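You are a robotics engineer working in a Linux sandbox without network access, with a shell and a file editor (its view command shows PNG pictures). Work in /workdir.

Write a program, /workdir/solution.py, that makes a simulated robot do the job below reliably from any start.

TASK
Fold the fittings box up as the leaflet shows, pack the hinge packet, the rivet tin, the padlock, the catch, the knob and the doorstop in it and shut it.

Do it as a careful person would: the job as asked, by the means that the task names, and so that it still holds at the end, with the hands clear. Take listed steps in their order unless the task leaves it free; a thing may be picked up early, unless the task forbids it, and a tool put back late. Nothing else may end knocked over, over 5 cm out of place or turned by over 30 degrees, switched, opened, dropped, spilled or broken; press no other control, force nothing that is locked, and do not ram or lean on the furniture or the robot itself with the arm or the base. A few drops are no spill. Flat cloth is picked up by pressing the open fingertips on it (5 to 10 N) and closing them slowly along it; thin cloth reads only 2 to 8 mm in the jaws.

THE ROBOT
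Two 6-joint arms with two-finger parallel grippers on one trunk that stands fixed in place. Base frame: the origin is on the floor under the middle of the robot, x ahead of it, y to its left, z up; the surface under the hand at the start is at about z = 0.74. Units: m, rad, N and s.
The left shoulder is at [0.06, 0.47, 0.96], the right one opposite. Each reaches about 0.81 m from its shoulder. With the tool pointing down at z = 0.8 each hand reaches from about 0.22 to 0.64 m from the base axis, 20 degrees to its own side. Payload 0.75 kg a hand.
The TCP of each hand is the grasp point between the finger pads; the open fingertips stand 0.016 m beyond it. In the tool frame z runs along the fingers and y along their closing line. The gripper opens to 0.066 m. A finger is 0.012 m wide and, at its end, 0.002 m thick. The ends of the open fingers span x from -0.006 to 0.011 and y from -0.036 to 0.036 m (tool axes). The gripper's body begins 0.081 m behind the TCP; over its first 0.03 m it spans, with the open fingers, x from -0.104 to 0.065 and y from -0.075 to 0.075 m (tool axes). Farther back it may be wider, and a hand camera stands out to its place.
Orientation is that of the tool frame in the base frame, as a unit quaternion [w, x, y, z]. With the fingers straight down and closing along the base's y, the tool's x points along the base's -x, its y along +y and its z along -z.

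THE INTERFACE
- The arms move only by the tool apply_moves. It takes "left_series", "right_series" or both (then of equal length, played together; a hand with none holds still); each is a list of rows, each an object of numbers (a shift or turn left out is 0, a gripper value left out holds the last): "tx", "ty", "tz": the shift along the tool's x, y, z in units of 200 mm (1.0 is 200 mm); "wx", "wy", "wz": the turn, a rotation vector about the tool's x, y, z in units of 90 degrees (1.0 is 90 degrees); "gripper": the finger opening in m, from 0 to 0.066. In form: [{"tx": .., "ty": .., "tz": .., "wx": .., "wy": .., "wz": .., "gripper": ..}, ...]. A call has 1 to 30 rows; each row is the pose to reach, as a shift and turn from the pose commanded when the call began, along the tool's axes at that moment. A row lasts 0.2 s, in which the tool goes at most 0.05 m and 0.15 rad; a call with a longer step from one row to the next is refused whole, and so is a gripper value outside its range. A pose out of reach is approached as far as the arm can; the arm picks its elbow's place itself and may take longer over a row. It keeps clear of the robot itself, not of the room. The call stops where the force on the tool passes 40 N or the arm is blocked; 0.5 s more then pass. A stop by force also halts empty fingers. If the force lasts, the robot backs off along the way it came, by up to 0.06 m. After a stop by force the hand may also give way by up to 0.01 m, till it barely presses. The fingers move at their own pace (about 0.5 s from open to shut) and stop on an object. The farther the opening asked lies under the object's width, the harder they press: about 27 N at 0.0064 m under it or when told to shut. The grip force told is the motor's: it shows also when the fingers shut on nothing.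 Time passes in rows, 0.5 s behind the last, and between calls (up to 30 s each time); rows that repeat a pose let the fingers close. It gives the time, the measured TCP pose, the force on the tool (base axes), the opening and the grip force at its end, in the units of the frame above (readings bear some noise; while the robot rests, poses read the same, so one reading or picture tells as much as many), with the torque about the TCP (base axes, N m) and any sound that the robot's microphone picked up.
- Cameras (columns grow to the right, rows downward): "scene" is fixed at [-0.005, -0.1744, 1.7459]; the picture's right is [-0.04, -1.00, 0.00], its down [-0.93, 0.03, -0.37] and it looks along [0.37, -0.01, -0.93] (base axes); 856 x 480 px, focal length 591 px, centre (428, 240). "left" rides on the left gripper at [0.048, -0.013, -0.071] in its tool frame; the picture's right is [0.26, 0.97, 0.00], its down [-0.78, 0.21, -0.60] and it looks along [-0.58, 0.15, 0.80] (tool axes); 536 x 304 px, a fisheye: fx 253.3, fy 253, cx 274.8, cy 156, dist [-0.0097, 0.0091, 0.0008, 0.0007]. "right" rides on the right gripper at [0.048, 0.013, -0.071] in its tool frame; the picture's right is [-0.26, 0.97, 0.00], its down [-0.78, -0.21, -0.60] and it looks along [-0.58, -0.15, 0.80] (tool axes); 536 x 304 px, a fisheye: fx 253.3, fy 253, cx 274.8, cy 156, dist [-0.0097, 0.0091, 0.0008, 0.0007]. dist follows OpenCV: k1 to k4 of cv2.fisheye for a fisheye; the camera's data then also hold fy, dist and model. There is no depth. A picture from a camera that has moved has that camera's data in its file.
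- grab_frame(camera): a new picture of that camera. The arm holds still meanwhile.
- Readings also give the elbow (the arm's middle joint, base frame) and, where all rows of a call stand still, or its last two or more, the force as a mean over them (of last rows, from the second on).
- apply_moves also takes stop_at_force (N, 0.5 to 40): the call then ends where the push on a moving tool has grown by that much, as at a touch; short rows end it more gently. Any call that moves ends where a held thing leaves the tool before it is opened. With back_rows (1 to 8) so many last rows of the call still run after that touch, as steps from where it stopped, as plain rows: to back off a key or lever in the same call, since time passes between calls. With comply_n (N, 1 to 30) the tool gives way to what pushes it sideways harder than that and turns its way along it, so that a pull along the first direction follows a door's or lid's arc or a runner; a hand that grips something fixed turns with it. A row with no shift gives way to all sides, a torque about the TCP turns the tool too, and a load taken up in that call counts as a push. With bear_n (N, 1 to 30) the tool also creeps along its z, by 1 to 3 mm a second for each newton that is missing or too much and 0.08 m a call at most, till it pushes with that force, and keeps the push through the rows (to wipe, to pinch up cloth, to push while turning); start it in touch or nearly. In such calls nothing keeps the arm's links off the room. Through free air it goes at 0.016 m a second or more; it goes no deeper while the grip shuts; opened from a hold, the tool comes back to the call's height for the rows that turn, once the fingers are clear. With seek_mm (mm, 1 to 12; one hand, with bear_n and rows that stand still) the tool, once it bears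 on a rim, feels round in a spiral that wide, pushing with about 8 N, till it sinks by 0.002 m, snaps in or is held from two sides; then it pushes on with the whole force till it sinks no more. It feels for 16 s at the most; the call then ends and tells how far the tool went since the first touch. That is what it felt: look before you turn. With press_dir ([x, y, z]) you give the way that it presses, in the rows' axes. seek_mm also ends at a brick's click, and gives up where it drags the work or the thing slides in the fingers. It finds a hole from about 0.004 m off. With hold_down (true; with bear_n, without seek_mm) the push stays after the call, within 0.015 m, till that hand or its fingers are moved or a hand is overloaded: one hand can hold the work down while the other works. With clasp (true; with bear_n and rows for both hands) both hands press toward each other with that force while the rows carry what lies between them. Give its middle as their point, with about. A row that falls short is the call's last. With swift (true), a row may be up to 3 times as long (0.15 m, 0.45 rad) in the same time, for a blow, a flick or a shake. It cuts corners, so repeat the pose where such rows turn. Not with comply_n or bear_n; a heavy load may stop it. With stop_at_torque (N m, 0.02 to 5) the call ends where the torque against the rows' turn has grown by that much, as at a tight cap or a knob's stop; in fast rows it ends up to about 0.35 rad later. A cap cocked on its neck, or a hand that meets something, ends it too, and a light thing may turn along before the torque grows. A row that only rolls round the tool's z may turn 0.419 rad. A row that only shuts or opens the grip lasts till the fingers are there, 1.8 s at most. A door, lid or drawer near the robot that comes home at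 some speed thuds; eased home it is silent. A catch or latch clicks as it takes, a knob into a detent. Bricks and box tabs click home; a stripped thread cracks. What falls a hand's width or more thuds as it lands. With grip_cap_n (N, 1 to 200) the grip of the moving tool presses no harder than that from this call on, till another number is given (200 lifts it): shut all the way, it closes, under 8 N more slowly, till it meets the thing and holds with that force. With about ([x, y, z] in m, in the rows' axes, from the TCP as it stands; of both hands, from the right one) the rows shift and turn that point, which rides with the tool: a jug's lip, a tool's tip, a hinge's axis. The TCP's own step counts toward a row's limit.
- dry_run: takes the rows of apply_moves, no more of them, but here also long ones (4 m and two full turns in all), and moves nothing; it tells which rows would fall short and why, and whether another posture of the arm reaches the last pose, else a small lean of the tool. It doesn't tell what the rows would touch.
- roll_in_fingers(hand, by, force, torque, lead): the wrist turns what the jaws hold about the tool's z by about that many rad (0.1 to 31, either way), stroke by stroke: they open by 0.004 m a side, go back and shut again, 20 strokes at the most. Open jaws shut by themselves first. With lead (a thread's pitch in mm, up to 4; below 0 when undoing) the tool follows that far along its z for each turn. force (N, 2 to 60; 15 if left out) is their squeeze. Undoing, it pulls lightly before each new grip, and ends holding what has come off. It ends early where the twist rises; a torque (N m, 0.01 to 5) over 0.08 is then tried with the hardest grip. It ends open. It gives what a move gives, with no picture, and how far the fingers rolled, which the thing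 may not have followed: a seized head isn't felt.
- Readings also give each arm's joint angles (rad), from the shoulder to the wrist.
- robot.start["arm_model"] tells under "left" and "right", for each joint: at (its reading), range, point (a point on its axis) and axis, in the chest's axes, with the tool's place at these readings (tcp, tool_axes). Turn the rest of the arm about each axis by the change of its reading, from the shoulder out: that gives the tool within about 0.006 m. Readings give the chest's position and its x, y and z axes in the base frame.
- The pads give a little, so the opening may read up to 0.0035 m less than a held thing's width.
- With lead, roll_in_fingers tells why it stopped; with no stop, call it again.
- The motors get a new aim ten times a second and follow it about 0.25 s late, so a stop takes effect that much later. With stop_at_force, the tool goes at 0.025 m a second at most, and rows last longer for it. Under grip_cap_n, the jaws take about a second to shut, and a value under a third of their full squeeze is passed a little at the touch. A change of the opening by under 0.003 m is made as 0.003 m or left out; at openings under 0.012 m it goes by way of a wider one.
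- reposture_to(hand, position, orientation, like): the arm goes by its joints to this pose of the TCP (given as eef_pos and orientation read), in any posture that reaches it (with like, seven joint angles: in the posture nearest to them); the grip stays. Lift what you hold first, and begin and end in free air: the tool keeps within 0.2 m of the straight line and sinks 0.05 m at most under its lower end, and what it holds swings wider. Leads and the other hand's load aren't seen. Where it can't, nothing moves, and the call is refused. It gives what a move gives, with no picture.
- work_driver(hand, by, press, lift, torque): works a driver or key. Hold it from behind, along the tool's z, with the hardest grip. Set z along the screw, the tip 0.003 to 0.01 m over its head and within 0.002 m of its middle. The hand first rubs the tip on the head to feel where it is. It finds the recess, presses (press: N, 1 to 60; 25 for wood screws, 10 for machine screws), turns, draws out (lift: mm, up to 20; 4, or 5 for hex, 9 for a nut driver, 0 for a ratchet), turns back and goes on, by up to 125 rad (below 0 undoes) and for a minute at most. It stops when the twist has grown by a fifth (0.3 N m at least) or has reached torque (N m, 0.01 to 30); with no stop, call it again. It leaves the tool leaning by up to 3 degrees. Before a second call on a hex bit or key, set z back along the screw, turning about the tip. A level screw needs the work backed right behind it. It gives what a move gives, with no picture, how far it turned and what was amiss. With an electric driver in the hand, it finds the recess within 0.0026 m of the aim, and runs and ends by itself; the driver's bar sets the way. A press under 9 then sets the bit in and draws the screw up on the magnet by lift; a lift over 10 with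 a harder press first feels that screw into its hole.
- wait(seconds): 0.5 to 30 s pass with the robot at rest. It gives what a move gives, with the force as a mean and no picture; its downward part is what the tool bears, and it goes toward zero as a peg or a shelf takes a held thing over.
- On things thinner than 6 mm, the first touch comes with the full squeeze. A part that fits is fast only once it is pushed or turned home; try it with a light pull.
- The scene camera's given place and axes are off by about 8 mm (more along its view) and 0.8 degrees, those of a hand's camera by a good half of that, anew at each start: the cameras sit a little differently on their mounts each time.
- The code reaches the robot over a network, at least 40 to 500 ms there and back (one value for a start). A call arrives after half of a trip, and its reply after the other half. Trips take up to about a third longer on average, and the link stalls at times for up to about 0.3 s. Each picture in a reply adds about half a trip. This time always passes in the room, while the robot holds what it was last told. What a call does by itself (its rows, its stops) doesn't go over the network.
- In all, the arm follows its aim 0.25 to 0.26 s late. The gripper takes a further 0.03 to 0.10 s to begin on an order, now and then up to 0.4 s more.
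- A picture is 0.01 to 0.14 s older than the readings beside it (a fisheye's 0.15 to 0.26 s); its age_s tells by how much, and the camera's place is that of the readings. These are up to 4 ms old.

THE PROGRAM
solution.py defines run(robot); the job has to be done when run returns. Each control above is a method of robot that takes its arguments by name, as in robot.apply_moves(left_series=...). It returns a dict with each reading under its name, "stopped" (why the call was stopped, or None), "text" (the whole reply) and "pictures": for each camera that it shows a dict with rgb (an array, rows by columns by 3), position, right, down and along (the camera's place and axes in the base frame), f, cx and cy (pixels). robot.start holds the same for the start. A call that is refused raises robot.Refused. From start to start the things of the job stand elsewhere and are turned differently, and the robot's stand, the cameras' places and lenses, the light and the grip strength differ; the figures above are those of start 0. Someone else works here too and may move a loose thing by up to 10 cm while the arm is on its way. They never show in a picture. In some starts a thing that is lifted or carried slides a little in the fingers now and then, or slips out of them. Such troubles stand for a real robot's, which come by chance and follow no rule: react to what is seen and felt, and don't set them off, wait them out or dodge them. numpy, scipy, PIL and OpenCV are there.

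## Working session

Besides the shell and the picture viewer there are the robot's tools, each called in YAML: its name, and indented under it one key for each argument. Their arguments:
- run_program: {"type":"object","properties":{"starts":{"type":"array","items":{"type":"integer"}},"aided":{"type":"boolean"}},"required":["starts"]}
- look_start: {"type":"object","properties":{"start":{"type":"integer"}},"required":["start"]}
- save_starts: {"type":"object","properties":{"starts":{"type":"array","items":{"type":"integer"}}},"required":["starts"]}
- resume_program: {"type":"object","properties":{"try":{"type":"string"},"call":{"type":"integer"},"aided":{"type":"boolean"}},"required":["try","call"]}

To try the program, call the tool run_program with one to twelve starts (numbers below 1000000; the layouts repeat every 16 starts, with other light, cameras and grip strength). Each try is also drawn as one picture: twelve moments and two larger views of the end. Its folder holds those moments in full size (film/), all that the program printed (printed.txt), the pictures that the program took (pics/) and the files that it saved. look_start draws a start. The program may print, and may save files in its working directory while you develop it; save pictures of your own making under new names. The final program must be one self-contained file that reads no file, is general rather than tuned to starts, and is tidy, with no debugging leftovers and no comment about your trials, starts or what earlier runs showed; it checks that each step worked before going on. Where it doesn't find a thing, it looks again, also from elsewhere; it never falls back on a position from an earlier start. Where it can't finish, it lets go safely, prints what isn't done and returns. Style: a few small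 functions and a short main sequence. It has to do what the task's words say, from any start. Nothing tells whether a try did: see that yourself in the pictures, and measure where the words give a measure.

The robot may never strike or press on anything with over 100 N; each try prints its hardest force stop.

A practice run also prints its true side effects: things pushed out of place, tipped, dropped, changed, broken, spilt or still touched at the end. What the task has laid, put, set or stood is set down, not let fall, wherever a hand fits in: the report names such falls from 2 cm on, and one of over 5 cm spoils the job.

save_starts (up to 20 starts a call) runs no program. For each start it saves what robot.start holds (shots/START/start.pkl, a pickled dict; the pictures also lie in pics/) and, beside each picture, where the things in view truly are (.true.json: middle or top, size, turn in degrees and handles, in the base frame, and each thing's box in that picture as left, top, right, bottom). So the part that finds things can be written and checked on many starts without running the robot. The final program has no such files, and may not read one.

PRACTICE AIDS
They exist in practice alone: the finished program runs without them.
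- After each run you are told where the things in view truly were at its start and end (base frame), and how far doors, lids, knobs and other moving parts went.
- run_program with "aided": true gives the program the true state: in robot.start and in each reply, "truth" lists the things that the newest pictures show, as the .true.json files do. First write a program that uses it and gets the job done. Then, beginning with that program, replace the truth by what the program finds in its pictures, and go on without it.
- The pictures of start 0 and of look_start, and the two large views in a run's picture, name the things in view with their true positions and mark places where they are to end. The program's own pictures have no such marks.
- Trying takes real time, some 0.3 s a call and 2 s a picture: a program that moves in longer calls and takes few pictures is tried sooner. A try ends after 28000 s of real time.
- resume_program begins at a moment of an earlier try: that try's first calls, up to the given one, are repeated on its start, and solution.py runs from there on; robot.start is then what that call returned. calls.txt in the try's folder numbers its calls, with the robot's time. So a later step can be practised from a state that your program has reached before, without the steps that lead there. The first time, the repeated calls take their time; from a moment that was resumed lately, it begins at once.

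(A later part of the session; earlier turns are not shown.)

View /workdir/tmp/m0.png

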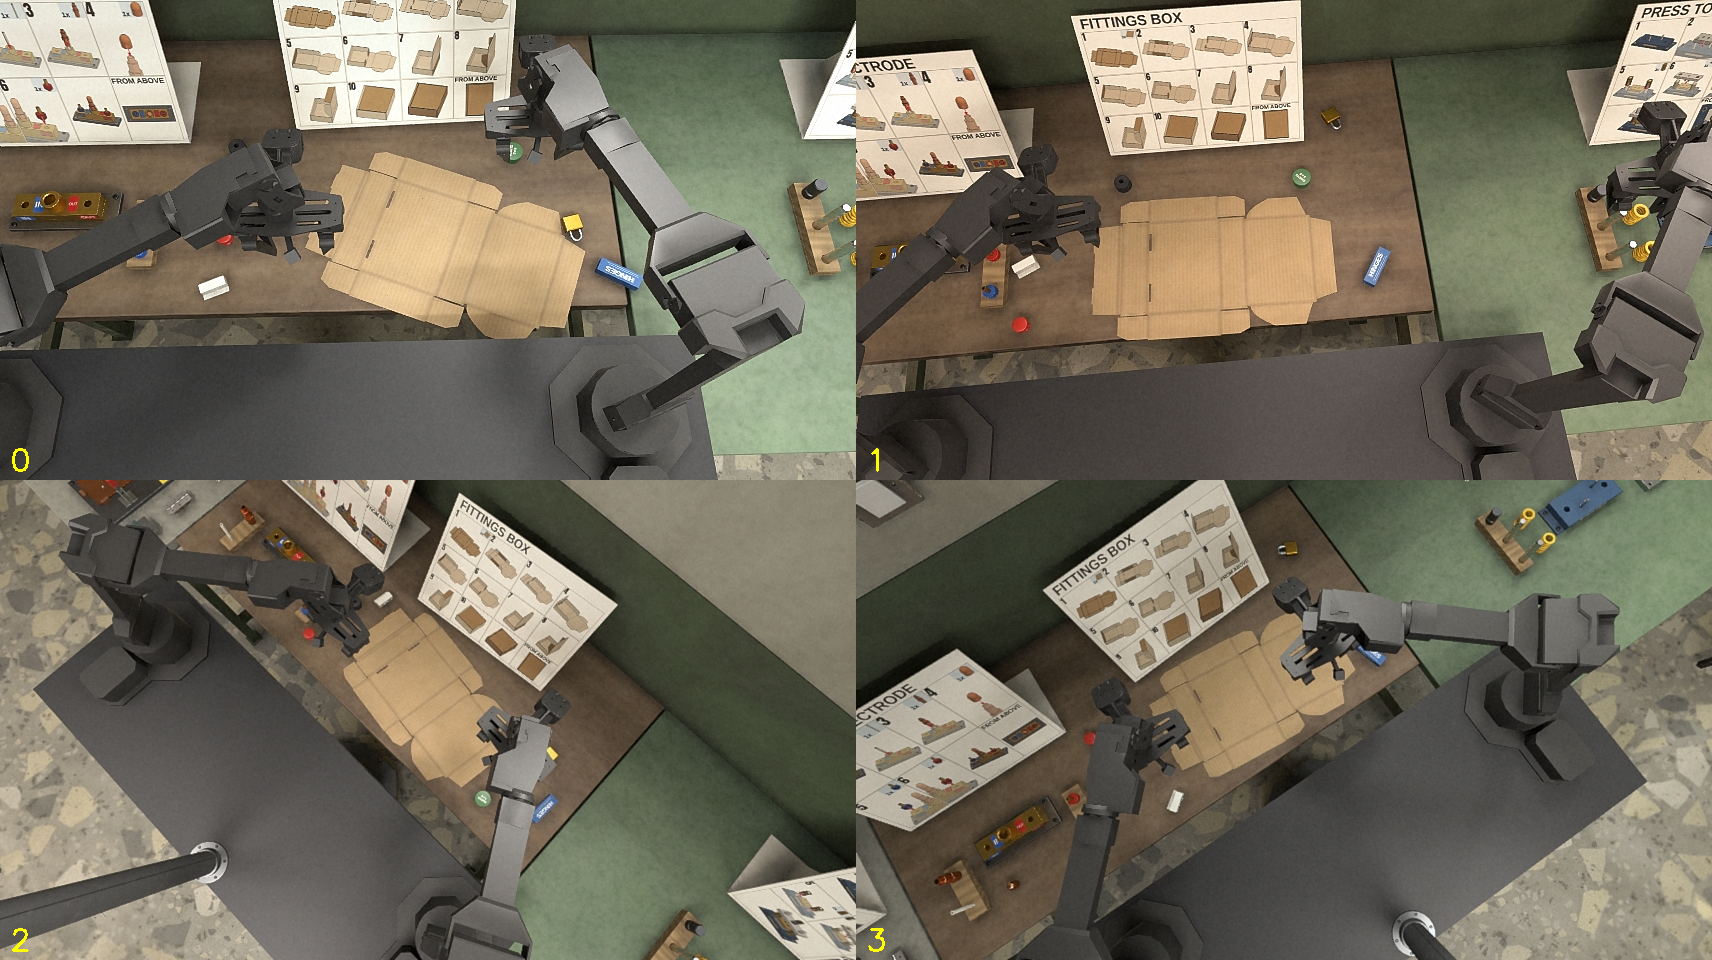

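View /workdir/tmp/m1.png

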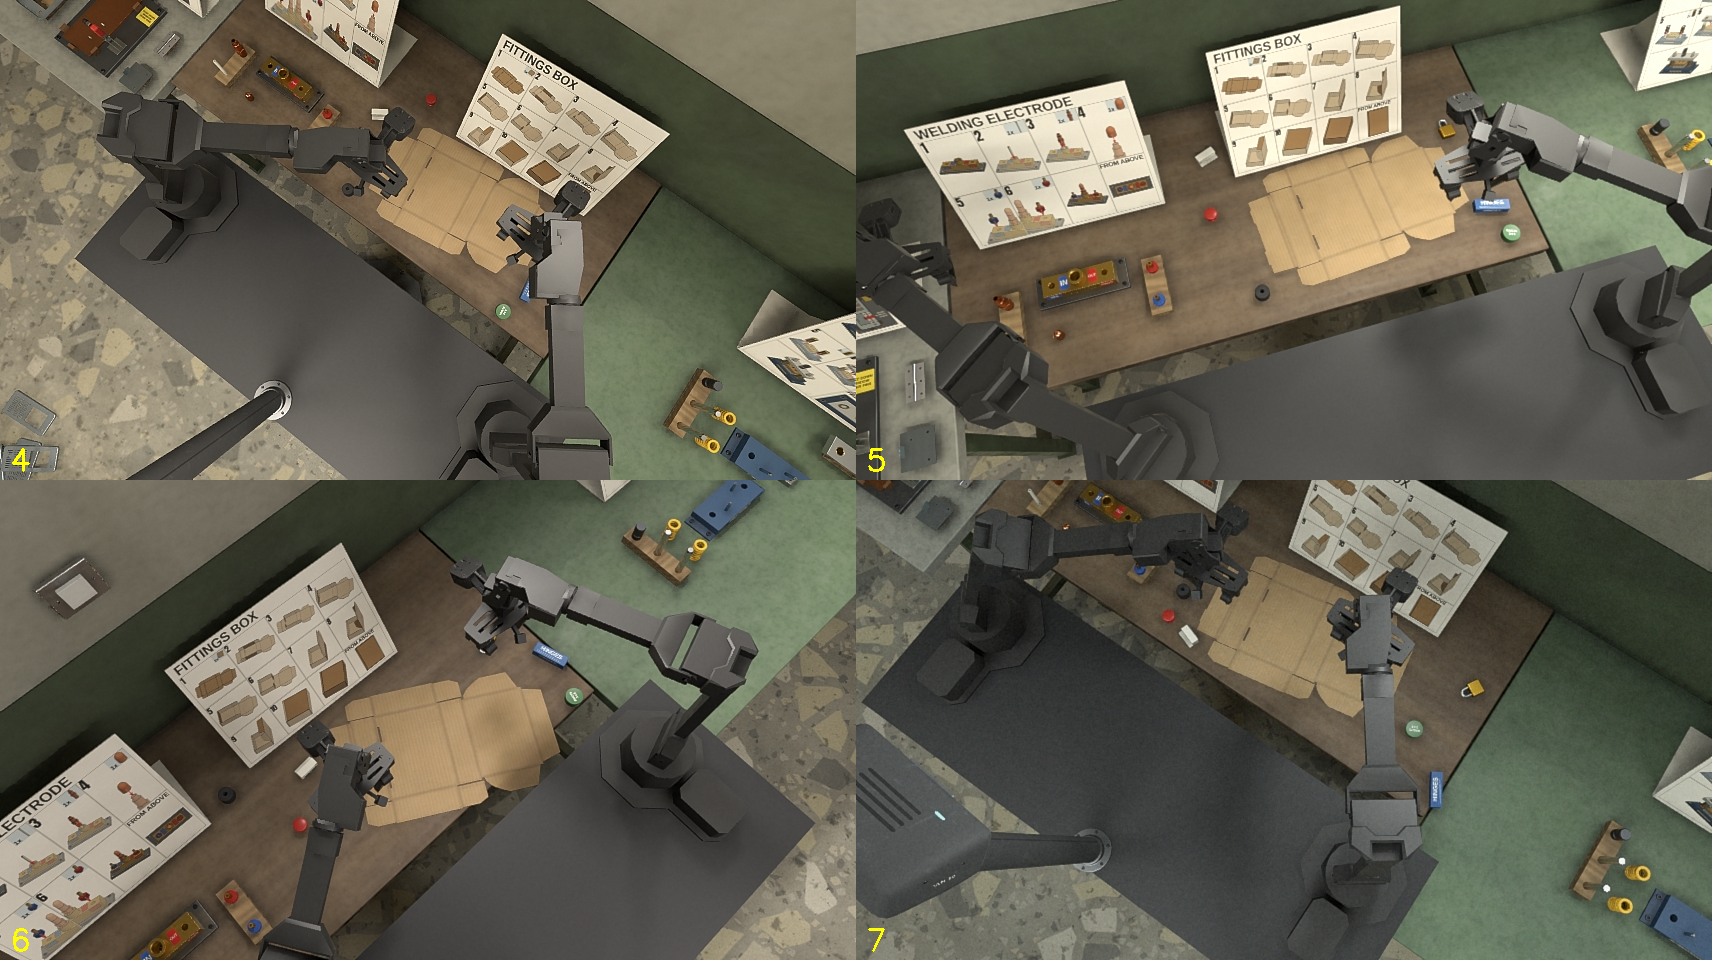

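View /workdir/tmp/m2.png

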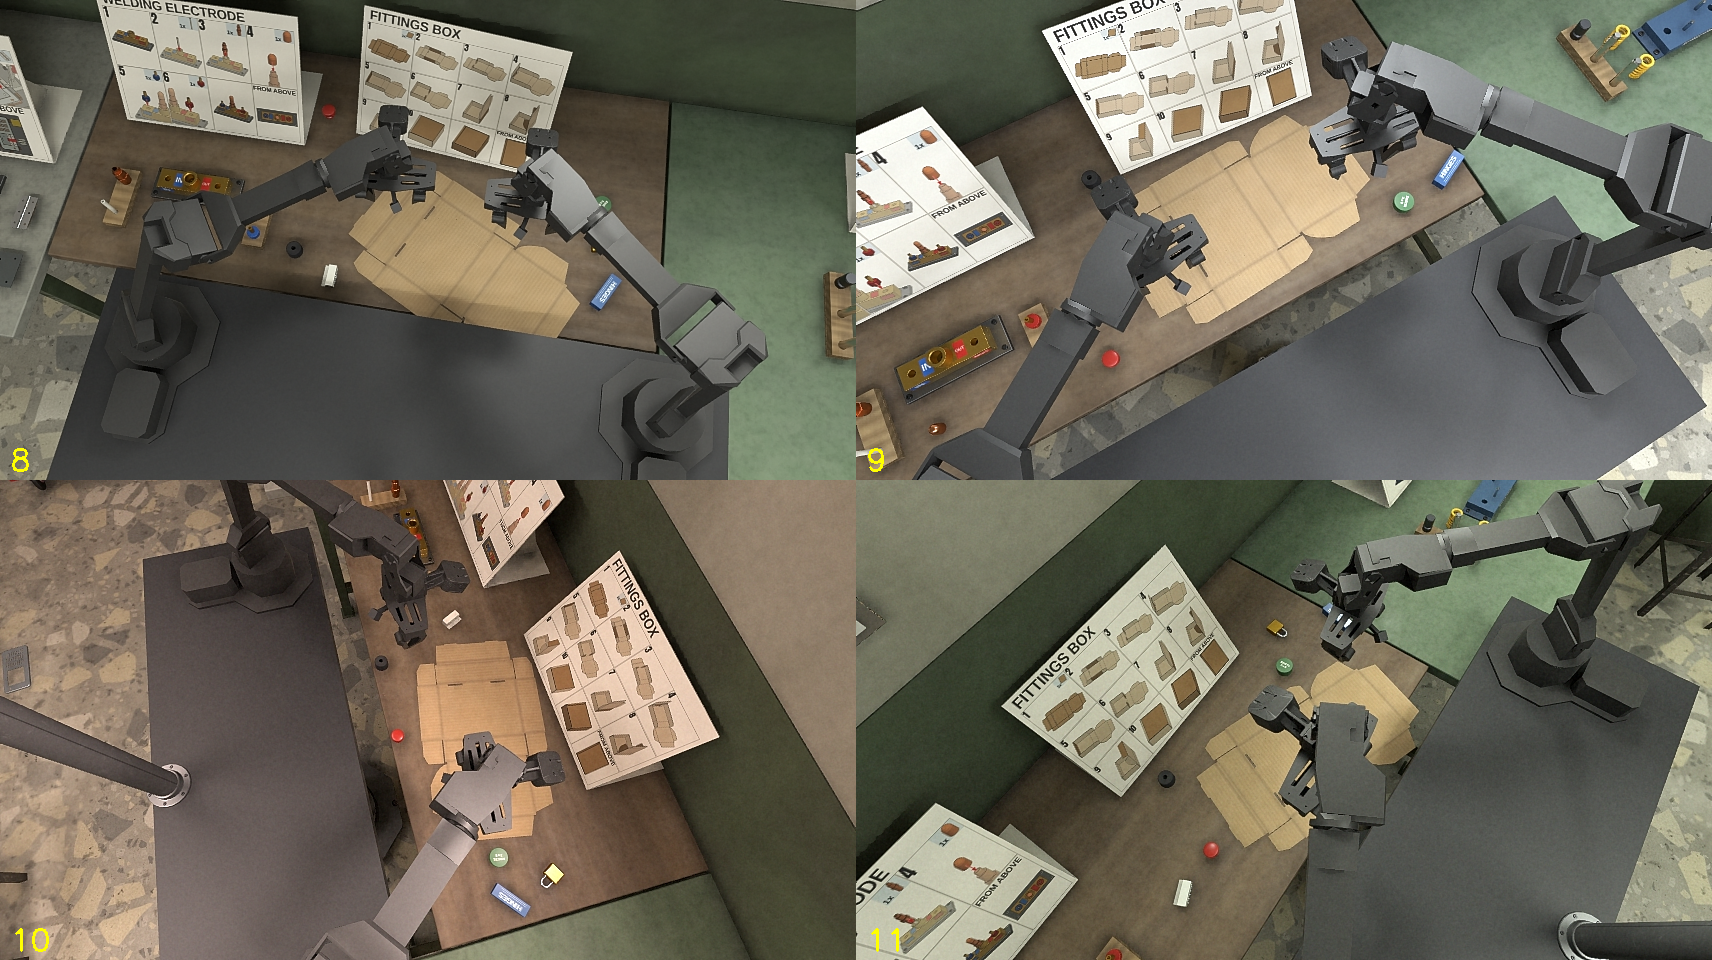

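View /workdir/tmp/m3.png

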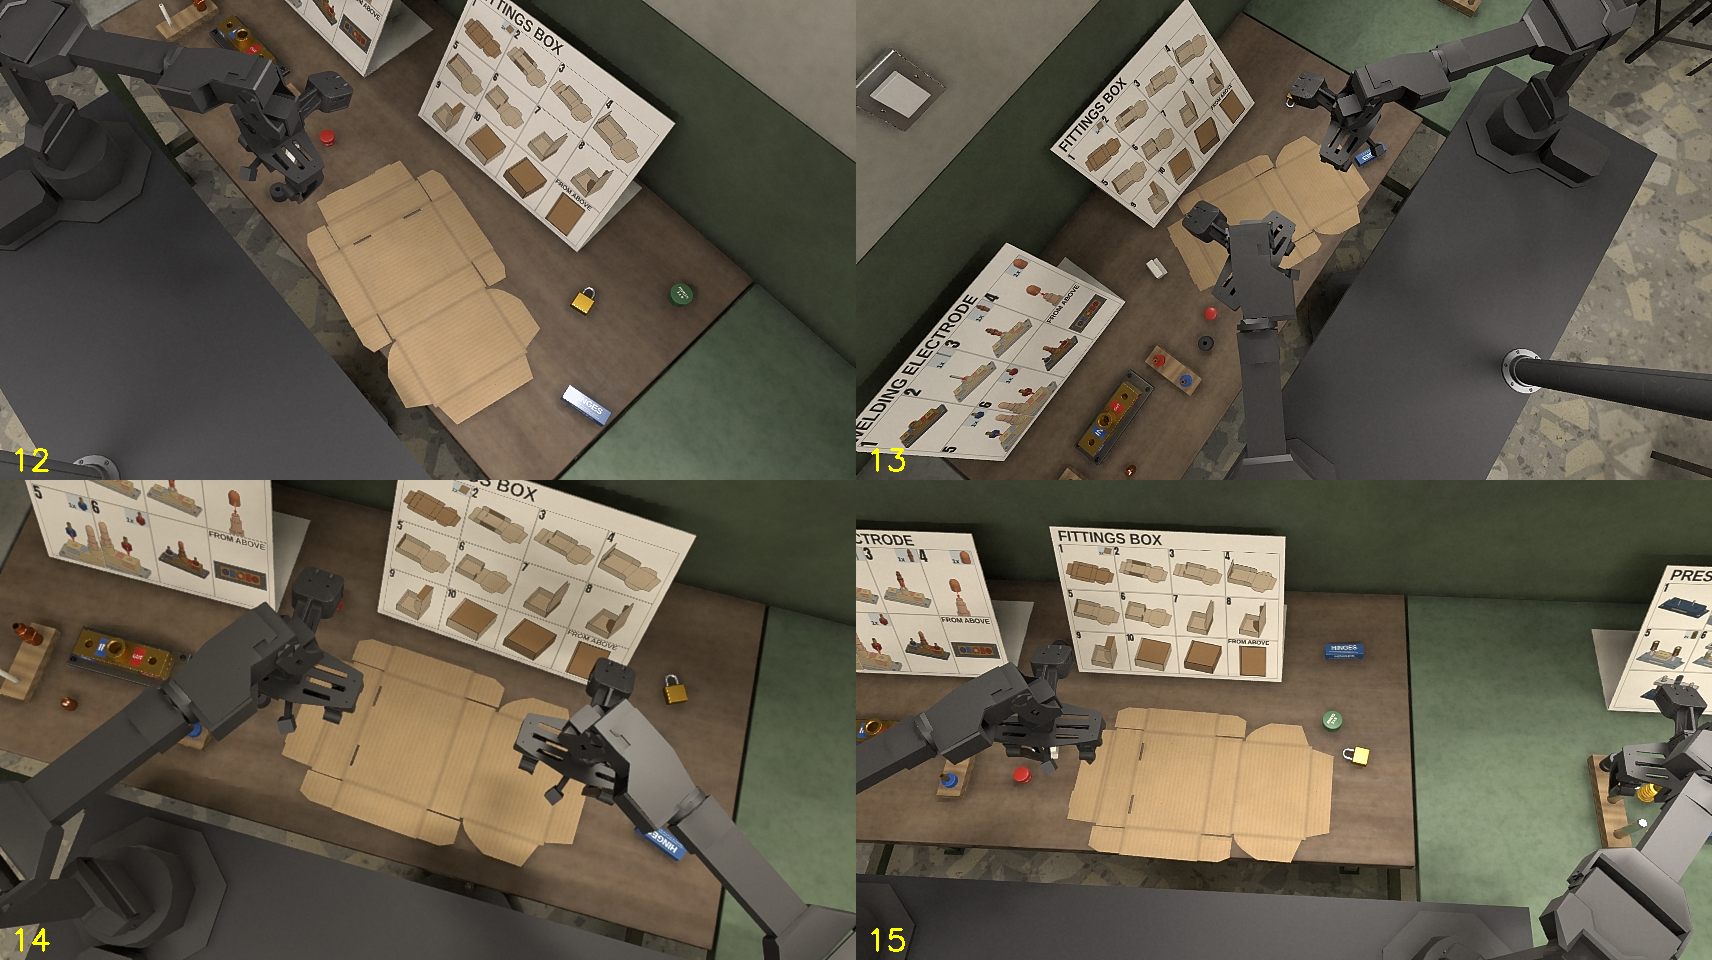

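```bash
cd /workdir; cat > solution.py <<'EOF'
import numpy as np, json, time
from scipy.spatial.transform import Rotation as Rot
import cv2

def q2R(q): return Rot.from_quat([q[1],q[2],q[3],q[0]]).as_matrix()
DOWN=np.diag([-1.,1,-1])
def Rx(a): return Rot.from_rotvec([np.radians(a),0,0]).as_matrix()
def Ry(a): return Rot.from_rotvec([0,np.radians(a),0]).as_matrix()
def Rz(a): return Rot.from_rotvec([0,0,np.radians(a)]).as_matrix()

class B:
    def __init__(s,robot):
        s.r=robot; s.last=robot.start
        s.cmd={h:(np.array(s.last[h+'_eef_pos']),q2R(s.last[h+'_orientation'])) for h in('left','right')}
    def go(s,tg,grip=None,step=0.04,**kw):
        n=1
        for h,(p,R) in tg.items():
            p0,R0=s.cmd[h]
            n=max(n,int(np.ceil(np.linalg.norm(np.array(p)-p0)/step)),int(np.ceil(Rot.from_matrix(R0.T@R).magnitude()/0.13)))
        a={}
        for h,(p,R) in tg.items():
            p0,R0=s.cmd[h]; d=R0.T@(np.array(p)-p0); w=Rot.from_matrix(R0.T@R).as_rotvec()
            rows=[]
            for i in range(1,n+1):
                t=d*i/n/0.2; u=w*i/n/(np.pi/2)
                row=dict(tx=t[0],ty=t[1],tz=t[2],wx=u[0],wy=u[1],wz=u[2])
                if grip is not None: row['gripper']=grip
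                rows.append({k:float(v) for k,v in row.items()})
            a[h+'_series']=rows; s.cmd[h]=(np.array(p),R)
        t=time.time()
        s.last=s.r.apply_moves(**a,**kw)
        print('real',time.time()-t, list(s.last['pictures'].keys()) if 'pictures' in s.last else None)
        print(s.last['text'])
        for h in tg:
            print(h,'err',np.round(1000*(np.array(s.last[h+'_eef_pos'])-s.cmd[h][0]),1),np.round(np.degrees(Rot.from_matrix(q2R(s.last[h+'_orientation'])@s.cmd[h][1].T).as_rotvec()),2))
        return s.last

def run(robot):
    print([a for a in dir(robot) if not a.startswith('__')])
    b=B(robot)
    print(json.dumps(robot.start.get('truth')))
    b.go({'left':([0.35,0.40,1.0],DOWN),'right':([0.35,-0.40,1.0],DOWN)})
    r=robot.grab_frame(camera='scene'); print(r['text']); print(r.keys())
    for t in r.get('truth',[]): print(t)
    for p,R in [([0.52,-0.02,0.93],Ry(-25)@DOWN),([0.57,-0.10,0.93],Ry(-25)@DOWN),([0.57,0.05,0.93],Ry(-25)@DOWN),([0.57,-0.10,0.85],Ry(-25)@DOWN),([0.57,0.05,0.85],Ry(-25)@DOWN)]:
        b.go({'right':(p,R)})
        robot.wait(seconds=0.5)
        t=time.time(); r=robot.grab_frame(camera='right'); print('grab',time.time()-t)
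    b.go({'right':([0.35,-0.40,1.0],DOWN)})
    print(robot.dry_run(right_series=[dict(tx=-2.0)]))
EOF
```

```text
(no output)
```

run_program:
  starts: [15]
  aided: true

```text
start 15: the program ran to its end; ended at 21 s after 19 calls; force stops 0; side effects: none; picture: runs/002_start15/film.png
truly, at the start (base frame, m): fittings box middle [0.391, 0.016, 0.741], turned 178.0 degrees; hinge packet middle [0.687, -0.311, 0.75], turned -86.0 degrees; fittings box inside top [0.391, 0.014, 0.743], turned 178.0 degrees; rivet tin middle [0.525, -0.289, 0.75], turned -31.0 degrees; padlock middle [0.457, -0.334, 0.748], turned 78.0 degrees; catch middle [0.437, 0.267, 0.748], turned 96.0 degrees; knob middle [0.385, 0.297, 0.752], turned -76.0 degrees; doorstop middle [0.666, 0.284, 0.751], turned -121.0 degrees; fittings box front wall middle [0.395, 0.115, 0.741], turned to -0.0 degrees (shut 90.0, open 0.0); fittings box wall top middle [0.396, 0.144, 0.741], turned to -0.0 degrees (shut 90.0, open 0.0); fittings box right front ear middle [0.273, 0.12, 0.741], turned to -0.0 degrees (shut 90.0, open 0.0); fittings box inner wall middle [0.397, 0.172, 0.741], turned to -0.0 degrees (shut 90.0, open 0.0); die spring middle [0.326, -0.882, 0.762], turned -90.0 degrees; fittings box right side middle [0.269, 0.02, 0.741], turned to 0.0 degrees (shut 90.0, open 0.0); die spring middle [0.406, -0.882, 0.762], turned -90.0 degrees; fittings box left front ear middle [0.517, 0.111, 0.741], turned to -0.0 degrees (shut 90.0, open 0.0)
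truly, at the end (base frame, m): fittings box middle [0.391, 0.016, 0.741], turned 178.0 degrees; hinge packet middle [0.687, -0.311, 0.75], turned -86.0 degrees; fittings box inside top [0.391, 0.014, 0.743], turned 178.0 degrees; rivet tin middle [0.525, -0.289, 0.75], turned -31.0 degrees; padlock middle [0.457, -0.334, 0.748], turned 78.0 degrees; catch middle [0.437, 0.267, 0.748], turned 96.0 degrees; knob middle [0.385, 0.297, 0.752], turned -76.0 degrees; doorstop middle [0.666, 0.284, 0.751], turned -121.0 degrees; blue hose tail middle [0.363, 0.425, 0.773], turned -90.0 degrees; red hose tail middle [0.439, 0.425, 0.773], turned -90.0 degrees; fittings box inner wall middle [0.397, 0.172, 0.741], turned to -0.0 degrees (shut 90.0, open 0.0); electrode cap middle [0.351, 0.645, 0.752], turned -90.0 degrees; fittings box lid flap middle [0.38, -0.269, 0.741], turned to 0.0 degrees (shut 90.0, open 0.0); fittings box wall top middle [0.396, 0.144, 0.741], turned to -0.0 degrees (shut 90.0, open 0.0); fittings box front wall middle [0.395, 0.115, 0.741], turned to -0.0 degrees (shut 90.0, open 0.0); fittings box right front ear middle [0.273, 0.12, 0.741], turned to -0.0 degrees (shut 90.0, open 0.0)
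truly, parts that move: fittings box front wall turns from 90 (shut) to 0 (open) degrees: -0 at the start, -0 to -0 on the way, -0 at the end; fittings box wall top turns from 90 (shut) to 0 (open) degrees: -0 at the start, -0 to -0 on the way, -0 at the end; fittings box right front ear turns from 90 (shut) to 0 (open) degrees: -0 at the start, -0 to -0 on the way, -0 at the end; fittings box inner wall turns from 90 (shut) to 0 (open) degrees: -0 at the start, -0 to -0 on the way, -0 at the end; fittings box right side turns from 90 (shut) to 0 (open) degrees: 0 at the start, 0 to 0 on the way, 0 at the end; fittings box left front ear turns from 90 (shut) to 0 (open) degrees: -0 at the start, -0 to -0 on the way, -0 at the end; fittings box lid flap turns from 90 (shut) to 0 (open) degrees: 0 at the start, 0 to 0 on the way, 0 at the end; fittings box lid turns from 90 (shut) to 0 (open) degrees: 0 at the start, 0 to 0 on the way, 0 at the end
[0.193, 0.148, 0.003], 'yaw': 178.0, 'tilt': 0, 'foot_top_z': [0.74, 0.743]}, {'name': 'hinge packet', 'centre': [0.687, -0.311, 0.75], 'size': [0.079, 0.025, 0.02], 'yaw': -86.0, 'tilt': 0, 'foot_top_z': [0.74, 0.76]}, {'name': 'fittings box inside', 'top': [0.391, 0.014, 0.743], 'size': [0.166, 0.111], 'yaw': 178.0}, {'name': 'rivet tin', 'centre': [0.525, -0.289, 0.75], 'size': [0.039, 0.039, 0.02], 'yaw': -31.0, 'tilt': 0, 'foot_top_z': [0.74, 0.76]}, {'name': 'padlock', 'centre': [0.457, -0.334, 0.748], 'size': [0.054, 0.034, 0.016], 'yaw': 78.0, 'tilt': 0, 'foot_top_z': [0.74, 0.756]}, {'name': 'catch', 'centre': [0.437, 0.267, 0.748], 'size': [0.046, 0.028, 0.016], 'yaw': 96.0, 'tilt': 0, 'foot_top_z': [0.74, 0.756]}, {'name': 'knob', 'centre': [0.385, 0.297, 0.752], 'size': [0.03, 0.03, 0.024], 'yaw': -76.0, 'tilt': 0, 'foot_top_z':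 [0.74, 0.764]}, {'name': 'doorstop', 'centre': [0.666, 0.284, 0.751], 'size': [0.034, 0.034, 0.022], 'yaw': -121.0, 'tilt': 0, 'foot_top_z': [0.74, 0.762]}, {'name': 'blue hose tail', 'centre': [0.363, 0.425, 0.773], 'size': [0.026, 0.026, 0.042], 'yaw': -90.0, 'tilt': 0, 'foot_top_z': [0.752, 0.794]}, {'name': 'red hose tail', 'centre': [0.439, 0.425, 0.773], 'size': [0.026, 0.026, 0.042], 'yaw': -90.0, 'tilt': 0, 'foot_top_z': [0.752, 0.794]}, {'name': 'fittings box inner wall', 'centre': [0.397, 0.172, 0.741], 'handles': [[0.398, 0.19, 0.741]], 'moves': 'turns', 'axis': [1.0, -0.04, 0.0], 'pivot': [0.396, 0.147, 0.741], 'now': -0.0, 'shut_open': [90.0, 0.0]}, {'name': 'electrode cap', 'centre': [0.351, 0.645, 0.752], 'size': [0.02, 0.02, 0.025], 'yaw': -90.0, 'tilt': 0, 'foot_top_z': [0.74, 0.765]}, {'name': 'fittings box lid flap', 'centre': [0.38, -0.269, 0.741], 'handles': [[0.379, -0.282, 0.741]], 'moves': 'turns', 'axis': [-1.0, 0.04, 0.0], 'pivot': [0.381, -0.247, 0.741], 'now': 0.0, 'shut_open': [90.0, 0.0]}, {'name': 'fittings box wall top', 'centre': [0.396, 0.144, 0.741], 'moves': 'turns', 'axis': [1.0, -0.04, 0.0], 'pivot': [0.396, 0.141, 0.741], 'now': -0.0, 'shut_open': [90.0, 0.0]}, {'name': 'fittings box front wall', 'centre': [0.395, 0.115, 0.741], 'moves': 'turns', 'axis': [1.0, -0.04, 0.0], 'pivot': [0.394, 0.09, 0.741], 'now': -0.0, 'shut_open': [90.0, 0.0]}, {'name': 'fittings box right front ear', 'centre': [0.273, 0.12, 0.741], 'handles': [[0.278, 0.143, 0.741]], 'moves': 'turns', 'axis': [1.0, -0.04, 0.0], 'pivot': [0.271, 0.091, 0.741], 'now': -0.0, 'shut_open': [90.0, 0.0]}], 'pictures': {}}
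```

```bash
cd /workdir; ls -R runs/002_start15; cat runs/002_start15/calls.txt; grep -v "^{'name" runs/002_start15/printed.txt | cut -c1-400 | head -120
```

```text
runs/002_start15:
calls.txt
film
film.png
pics
printed.txt
solution.py

runs/002_start15/film:
00_0s.png
01_0s.png
02_3s.png
03_3s.png
04_8s.png
05_8s.png
06_13s.png
07_13s.png
08_21s.png
09_21s.png
10_21s.png
11_21s.png

runs/002_start15/pics:
000_left.json
000_left.png
000_right.json
000_right.png
000_scene.json
000_scene.png
002_scene.json
002_scene.png
005_right.json
005_right.png
009_right.json
009_right.png
012_right.json
012_right.png
016_right.json
016_right.png
019_right.json
019_right.png
1 2.4 s apply_moves
2 2.5 s grab_frame
3 5.5 s apply_moves
4 6.7 s wait
5 6.8 s grab_frame
6 8.1 s apply_moves
7 9.2 s wait
8 9.4 s grab_frame
9 10.4 s apply_moves
10 11.5 s wait
11 11.6 s grab_frame
12 13.5 s apply_moves
13 14.6 s wait
14 14.8 s grab_frame
15 16.2 s apply_moves
16 17.4 s wait
17 17.5 s grab_frame
18 21.0 s apply_moves
19 21.2 s dry_run
['Refused', '_answer', '_n', 'start']
[{"name": "fittings box", "centre": [0.391, 0.016, 0.741], "size": [0.193, 0.148, 0.003], "yaw": 178.0, "tilt": 0, "foot_top_z": [0.74, 0.743]}, {"name": "hinge packet", "centre": [0.687, -0.311, 0.75], "size": [0.079, 0.025, 0.02], "yaw": -86.0, "tilt": 0, "foot_top_z": [0.74, 0.76]}, {"name": "fittings box inside", "top": [0.391, 0.014, 0.743], "size": [0.166, 0.111], "yaw": 178.0}, {"name": "ri
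real 1.4033026695251465 []
time_s: 2.4
left_eef_pos: [0.3489, 0.3983, 0.9965]
left_orientation: [-0.004, 0.001, 1.0, -0.005]
left_wrist_force: [10.3, -2.9, 2.4]
left_moment: [0.14, 0.24, 0.0]
left_grip_width: 0.066
left_finger_force: 0.0
left_joint angles: [0.236, -0.173, 0.0, 1.977, 0.012, 1.344, 0.23]
left_elbow: [0.067, 0.4681, 1.2661]
right_eef_pos: [0.347, -0.4017, 0.9979]
right_orientation: [-0.002, 0.002, 1.0, -0.006]
right_wrist_force: [-7.4, -1.9, -5.0]
right_moment: [0.18, -0.27, 0.0]
right_grip_width: 0.066
right_finger_force: 0.0
right_joint angles: [0.241, -0.182, 0.0, 1.983, -0.01, 1.349, 0.246]
right_elbow: [0.0639, -0.4688, 1.266]
left joints allow a turn about the tool's z of: [3.142, -2.793]
right joints allow a turn about the tool's z of: [2.793, -3.316]
chest position: [-0.0001, 0.0, 0.96]
chest axes: [[1.0, 0.0, 0.0], [0.0, 1.0, 0.0], [0.0, 0.0, 1.0]]
left err [-1.1 -1.7 -3.5] [-0.57  0.46 -0.11]
right err [-3.  -1.7 -2.1] [-0.69  0.23 -0.23]
taken
dict_keys(['stopped', 'text', 'taken', 'truth', 'pictures'])
real 1.8086111545562744 []
time_s: 5.5
left_eef_pos: [0.3484, 0.3984, 0.9963]
left_orientation: [-0.004, 0.001, 1.0, -0.005]
left_wrist_force: [8.8, -2.8, 1.3]
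left_moment: [0.15, 0.19, -0.04]
left_grip_width: 0.066
left_finger_force: 0.0
left_joint angles: [0.236, -0.175, 0.0, 1.979, 0.012, 1.344, 0.229]
left_elbow: [0.067, 0.4681, 1.2661]
right_eef_pos: [0.5199, -0.0259, 0.9181]
right_orientation: [0.21, -0.002, 0.978, -0.013]
right_wrist_force: [-11.7, -14.2, -1.6]
right_moment: [0.18, 0.03, 0.06]
right_grip_width: 0.066
right_finger_force: 0.0
right_joint angles: [0.871, 1.049, 0.0, 0.382, -0.339, 1.454, 0.862]
right_elbow: [0.247, -0.248, 1.0579]
right joints allow a turn about the tool's z of: [2.094, -3.84]
chest position: [-0.0001, 0.0, 0.96]
chest axes: [[1.0, 0.0, 0.0], [0.0, 1.0, 0.0], [0.0, 0.0, 1.0]]
right err [ -0.1  -5.9 -11.9] [-1.5   0.76 -0.1 ]
grab 1.6540110111236572
real 0.7117118835449219 []
time_s: 8.1
left_eef_pos: [0.3482, 0.3983, 0.996]
left_orientation: [-0.004, 0.001, 1.0, -0.005]
left_wrist_force: [8.3, -1.8, 1.3]
left_moment: [0.11, 0.12, 0.0]
left_grip_width: 0.066
left_finger_force: 0.1
left_joint angles: [0.236, -0.175, 0.0, 1.981, 0.012, 1.344, 0.229]
left_elbow: [0.066, 0.468, 1.2661]
right_eef_pos: [0.5714, -0.1064, 0.9052]
right_orientation: [0.204, 0.0, 0.979, -0.021]
right_wrist_force: [22.2, 19.7, -0.3]
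right_moment: [-0.25, 0.1, -0.1]
right_grip_width: 0.066
right_finger_force: 0.0
right_joint angles: [0.71, 0.888, 0.0, 0.733, -0.312, 1.244, 0.77]
right_elbow: [0.2651, -0.294, 1.103]
right joints allow a turn about the tool's z of: [2.269, -3.84]
chest position: [-0.0001, 0.0, 0.96]
chest axes: [[1.0, 0.0, 0.0], [0.0, 1.0, 0.0], [0.0, 0.0, 1.0]]
right err [  1.4  -6.4 -24.8] [-2.35  1.46 -0.52]
grab 1.200789451599121
real 0.7046635150909424 []
time_s: 10.4
left_eef_pos: [0.348, 0.3983, 0.996]
left_orientation: [-0.004, 0.001, 1.0, -0.005]
left_wrist_force: [6.8, -1.0, 0.4]
left_moment: [0.11, 0.12, 0.02]
left_grip_width: 0.066
left_finger_force: 0.1
left_joint angles: [0.236, -0.175, 0.0, 1.981, 0.014, 1.342, 0.229]
left_elbow: [0.066, 0.469, 1.266]
right_eef_pos: [0.5696, -0.0692, 0.9195]
right_orientation: [0.212, -0.004, 0.977, -0.012]
right_wrist_force: [-9.8, -6.9, 0.0]
right_moment: [0.1, -0.1, 0.03]
right_grip_width: 0.066
right_finger_force: 0.1
right_joint angles: [0.759, 1.093, 0.0, 0.29, -0.307, 1.461, 0.74]
right_elbow: [0.273, -0.2681, 1.045]
right hand out of reach, approached as far as the arm can: row 1 (row 1: the arm is stretched; short by 0.004 m and 0.0 rad)
right joints allow a turn about the tool's z of: [2.269, -3.665]
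chest position: [-0.0001, 0.0, 0.96]
chest axes: [[1.0, 0.0, 0.0], [0.0, 1.0, 0.0], [0.0, 0.0, 1.0]]
right err [  -0.4 -119.2  -10.5] [-1.44  0.51  0.15]
grab 1.170088529586792
real 1.0722651481628418 []
time_s: 13.5
left_eef_pos: [0.3479, 0.3983, 0.996]
left_orientation: [-0.004, 0.001, 1.0, -0.005]
left_wrist_force: [6.3, -2.7, 1.2]
left_moment: [0.09, 0.09, 0.03]
left_grip_width: 0.066
left_finger_force: 0.0
left_joint angles: [0.236, -0.176, 0.0, 1.983, 0.014, 1.342, 0.229]
left_elbow: [0.066, 0.469, 1.266]
right_eef_pos: [0.5709, -0.2207, 0.8313]
right_orientation: [0.204, 0.002, 0.979, -0.017]
right_wrist_force: [16.3, 9.5, -5.4]
right_moment: [-0.03, 0.21, -0.14]
right_grip_width: 0.066
right_finger_force: 0.0
right_joint angles: [0.536, 0.686, 0.0, 1.37, -0.339, 0.773, 0.745]
right_elbow: [0.2631, -0.3499, 1.1539]
right joints allow a turn about the tool's z of: [2.269, -3.665]
chest position: [-0.0001, 0.0, 0.96]
chest axes: [[1.0, 0.0, 0.0], [0.0, 1.0, 0.0], [0.0, 0.0, 1.0]]
right err [   0.9 -120.7  -18.7] [-1.85  1.46 -0.65]
```

View /workdir/runs/002_start15/film.png

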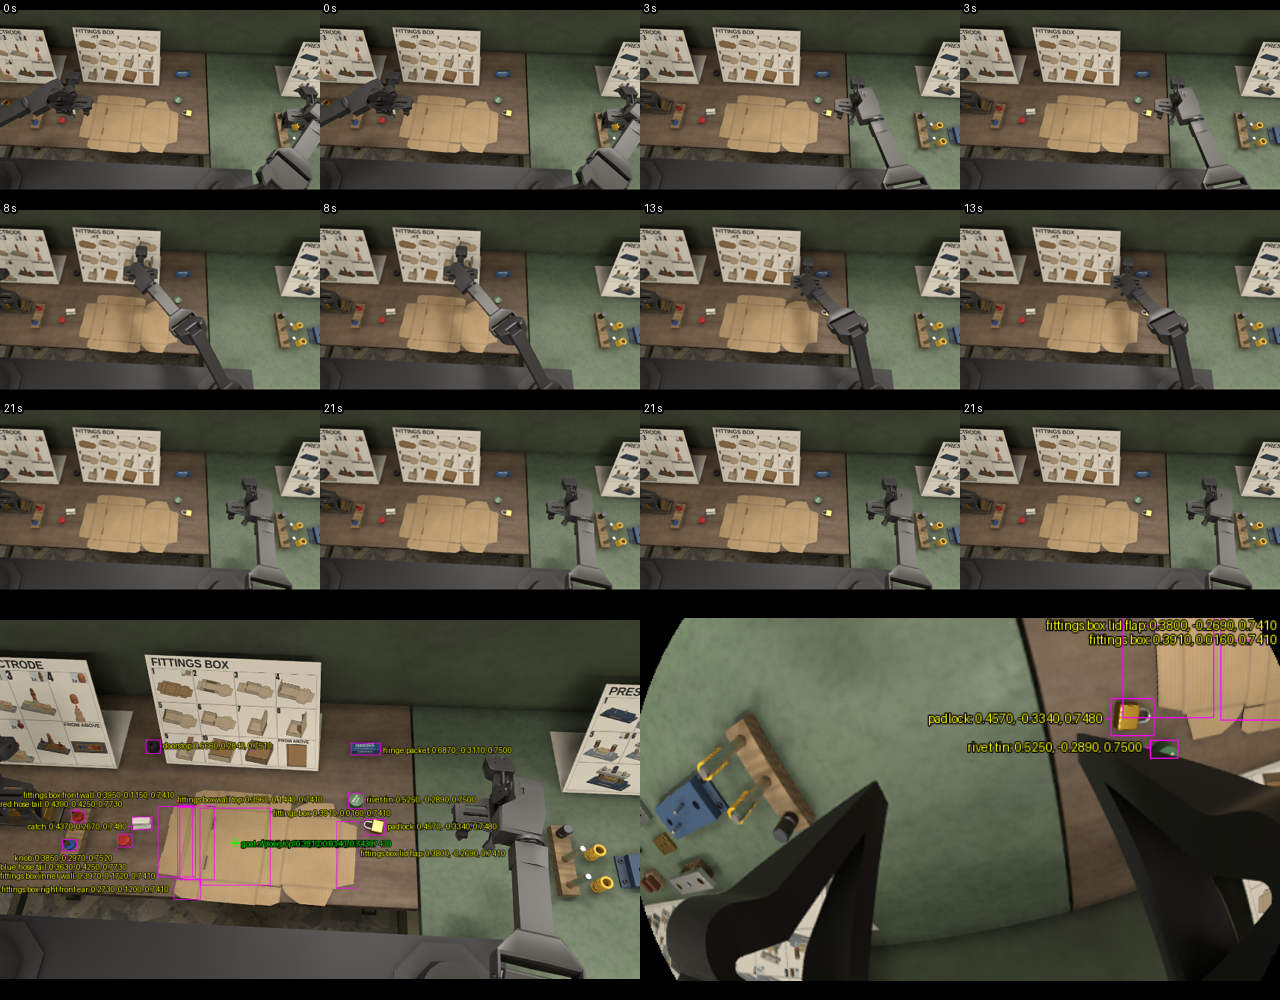

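```bash
cd /workdir; python3 -c "
import cv2, numpy as np
ims=[cv2.rotate(cv2.imread(f'runs/002_start15/pics/{i:03d}_right.png'),cv2.ROTATE_180) for i in (5,9,12,19)]
ims=[cv2.resize(i,None,fx=1.8,fy=1.8,interpolation=cv2.INTER_CUBIC) for i in ims]
cv2.imwrite('tmp/a.png',np.vstack([np.hstack(ims[:2]),np.hstack(ims[2:])]))
im=cv2.imread('shots/14/pics/000_scene.png')[0:210,370:705]
cv2.imwrite('tmp/b.png',cv2.resize(im,None,fx=5,fy=5,interpolation=cv2.INTER_CUBIC))
"; tail -c 6000 runs/002_start15/printed.txt | head -c 1500
```

```text
-0.307, 1.461, 0.74]
right_elbow: [0.273, -0.2681, 1.045]
right hand out of reach, approached as far as the arm can: row 1 (row 1: the arm is stretched; short by 0.004 m and 0.0 rad)
right joints allow a turn about the tool's z of: [2.269, -3.665]
chest position: [-0.0001, 0.0, 0.96]
chest axes: [[1.0, 0.0, 0.0], [0.0, 1.0, 0.0], [0.0, 0.0, 1.0]]
right err [  -0.4 -119.2  -10.5] [-1.44  0.51  0.15]
grab 1.170088529586792
real 1.0722651481628418 []
time_s: 13.5
left_eef_pos: [0.3479, 0.3983, 0.996]
left_orientation: [-0.004, 0.001, 1.0, -0.005]
left_wrist_force: [6.3, -2.7, 1.2]
left_moment: [0.09, 0.09, 0.03]
left_grip_width: 0.066
left_finger_force: 0.0
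left_joint angles: [0.236, -0.176, 0.0, 1.983, 0.014, 1.342, 0.229]
left_elbow: [0.066, 0.469, 1.266]
right_eef_pos: [0.5709, -0.2207, 0.8313]
right_orientation: [0.204, 0.002, 0.979, -0.017]
right_wrist_force: [16.3, 9.5, -5.4]
right_moment: [-0.03, 0.21, -0.14]
right_grip_width: 0.066
right_finger_force: 0.0
right_joint angles: [0.536, 0.686, 0.0, 1.37, -0.339, 0.773, 0.745]
right_elbow: [0.2631, -0.3499, 1.1539]
right joints allow a turn about the tool's z of: [2.269, -3.665]
chest position: [-0.0001, 0.0, 0.96]
chest axes: [[1.0, 0.0, 0.0], [0.0, 1.0, 0.0], [0.0, 0.0, 1.0]]
right err [   0.9 -120.7  -18.7] [-1.85  1.46 -0.65]
grab 1.124455451965332
real 0.9268438816070557 []
time_s: 16.2
left_eef_pos: [0.3476, 0.3985, 0.9962]
left_orientation: [-0.004, 0.001, 1.0, -0.005]
left_wrist_force: [5.3, -3.0, 0.6]
left_moment: [0
```

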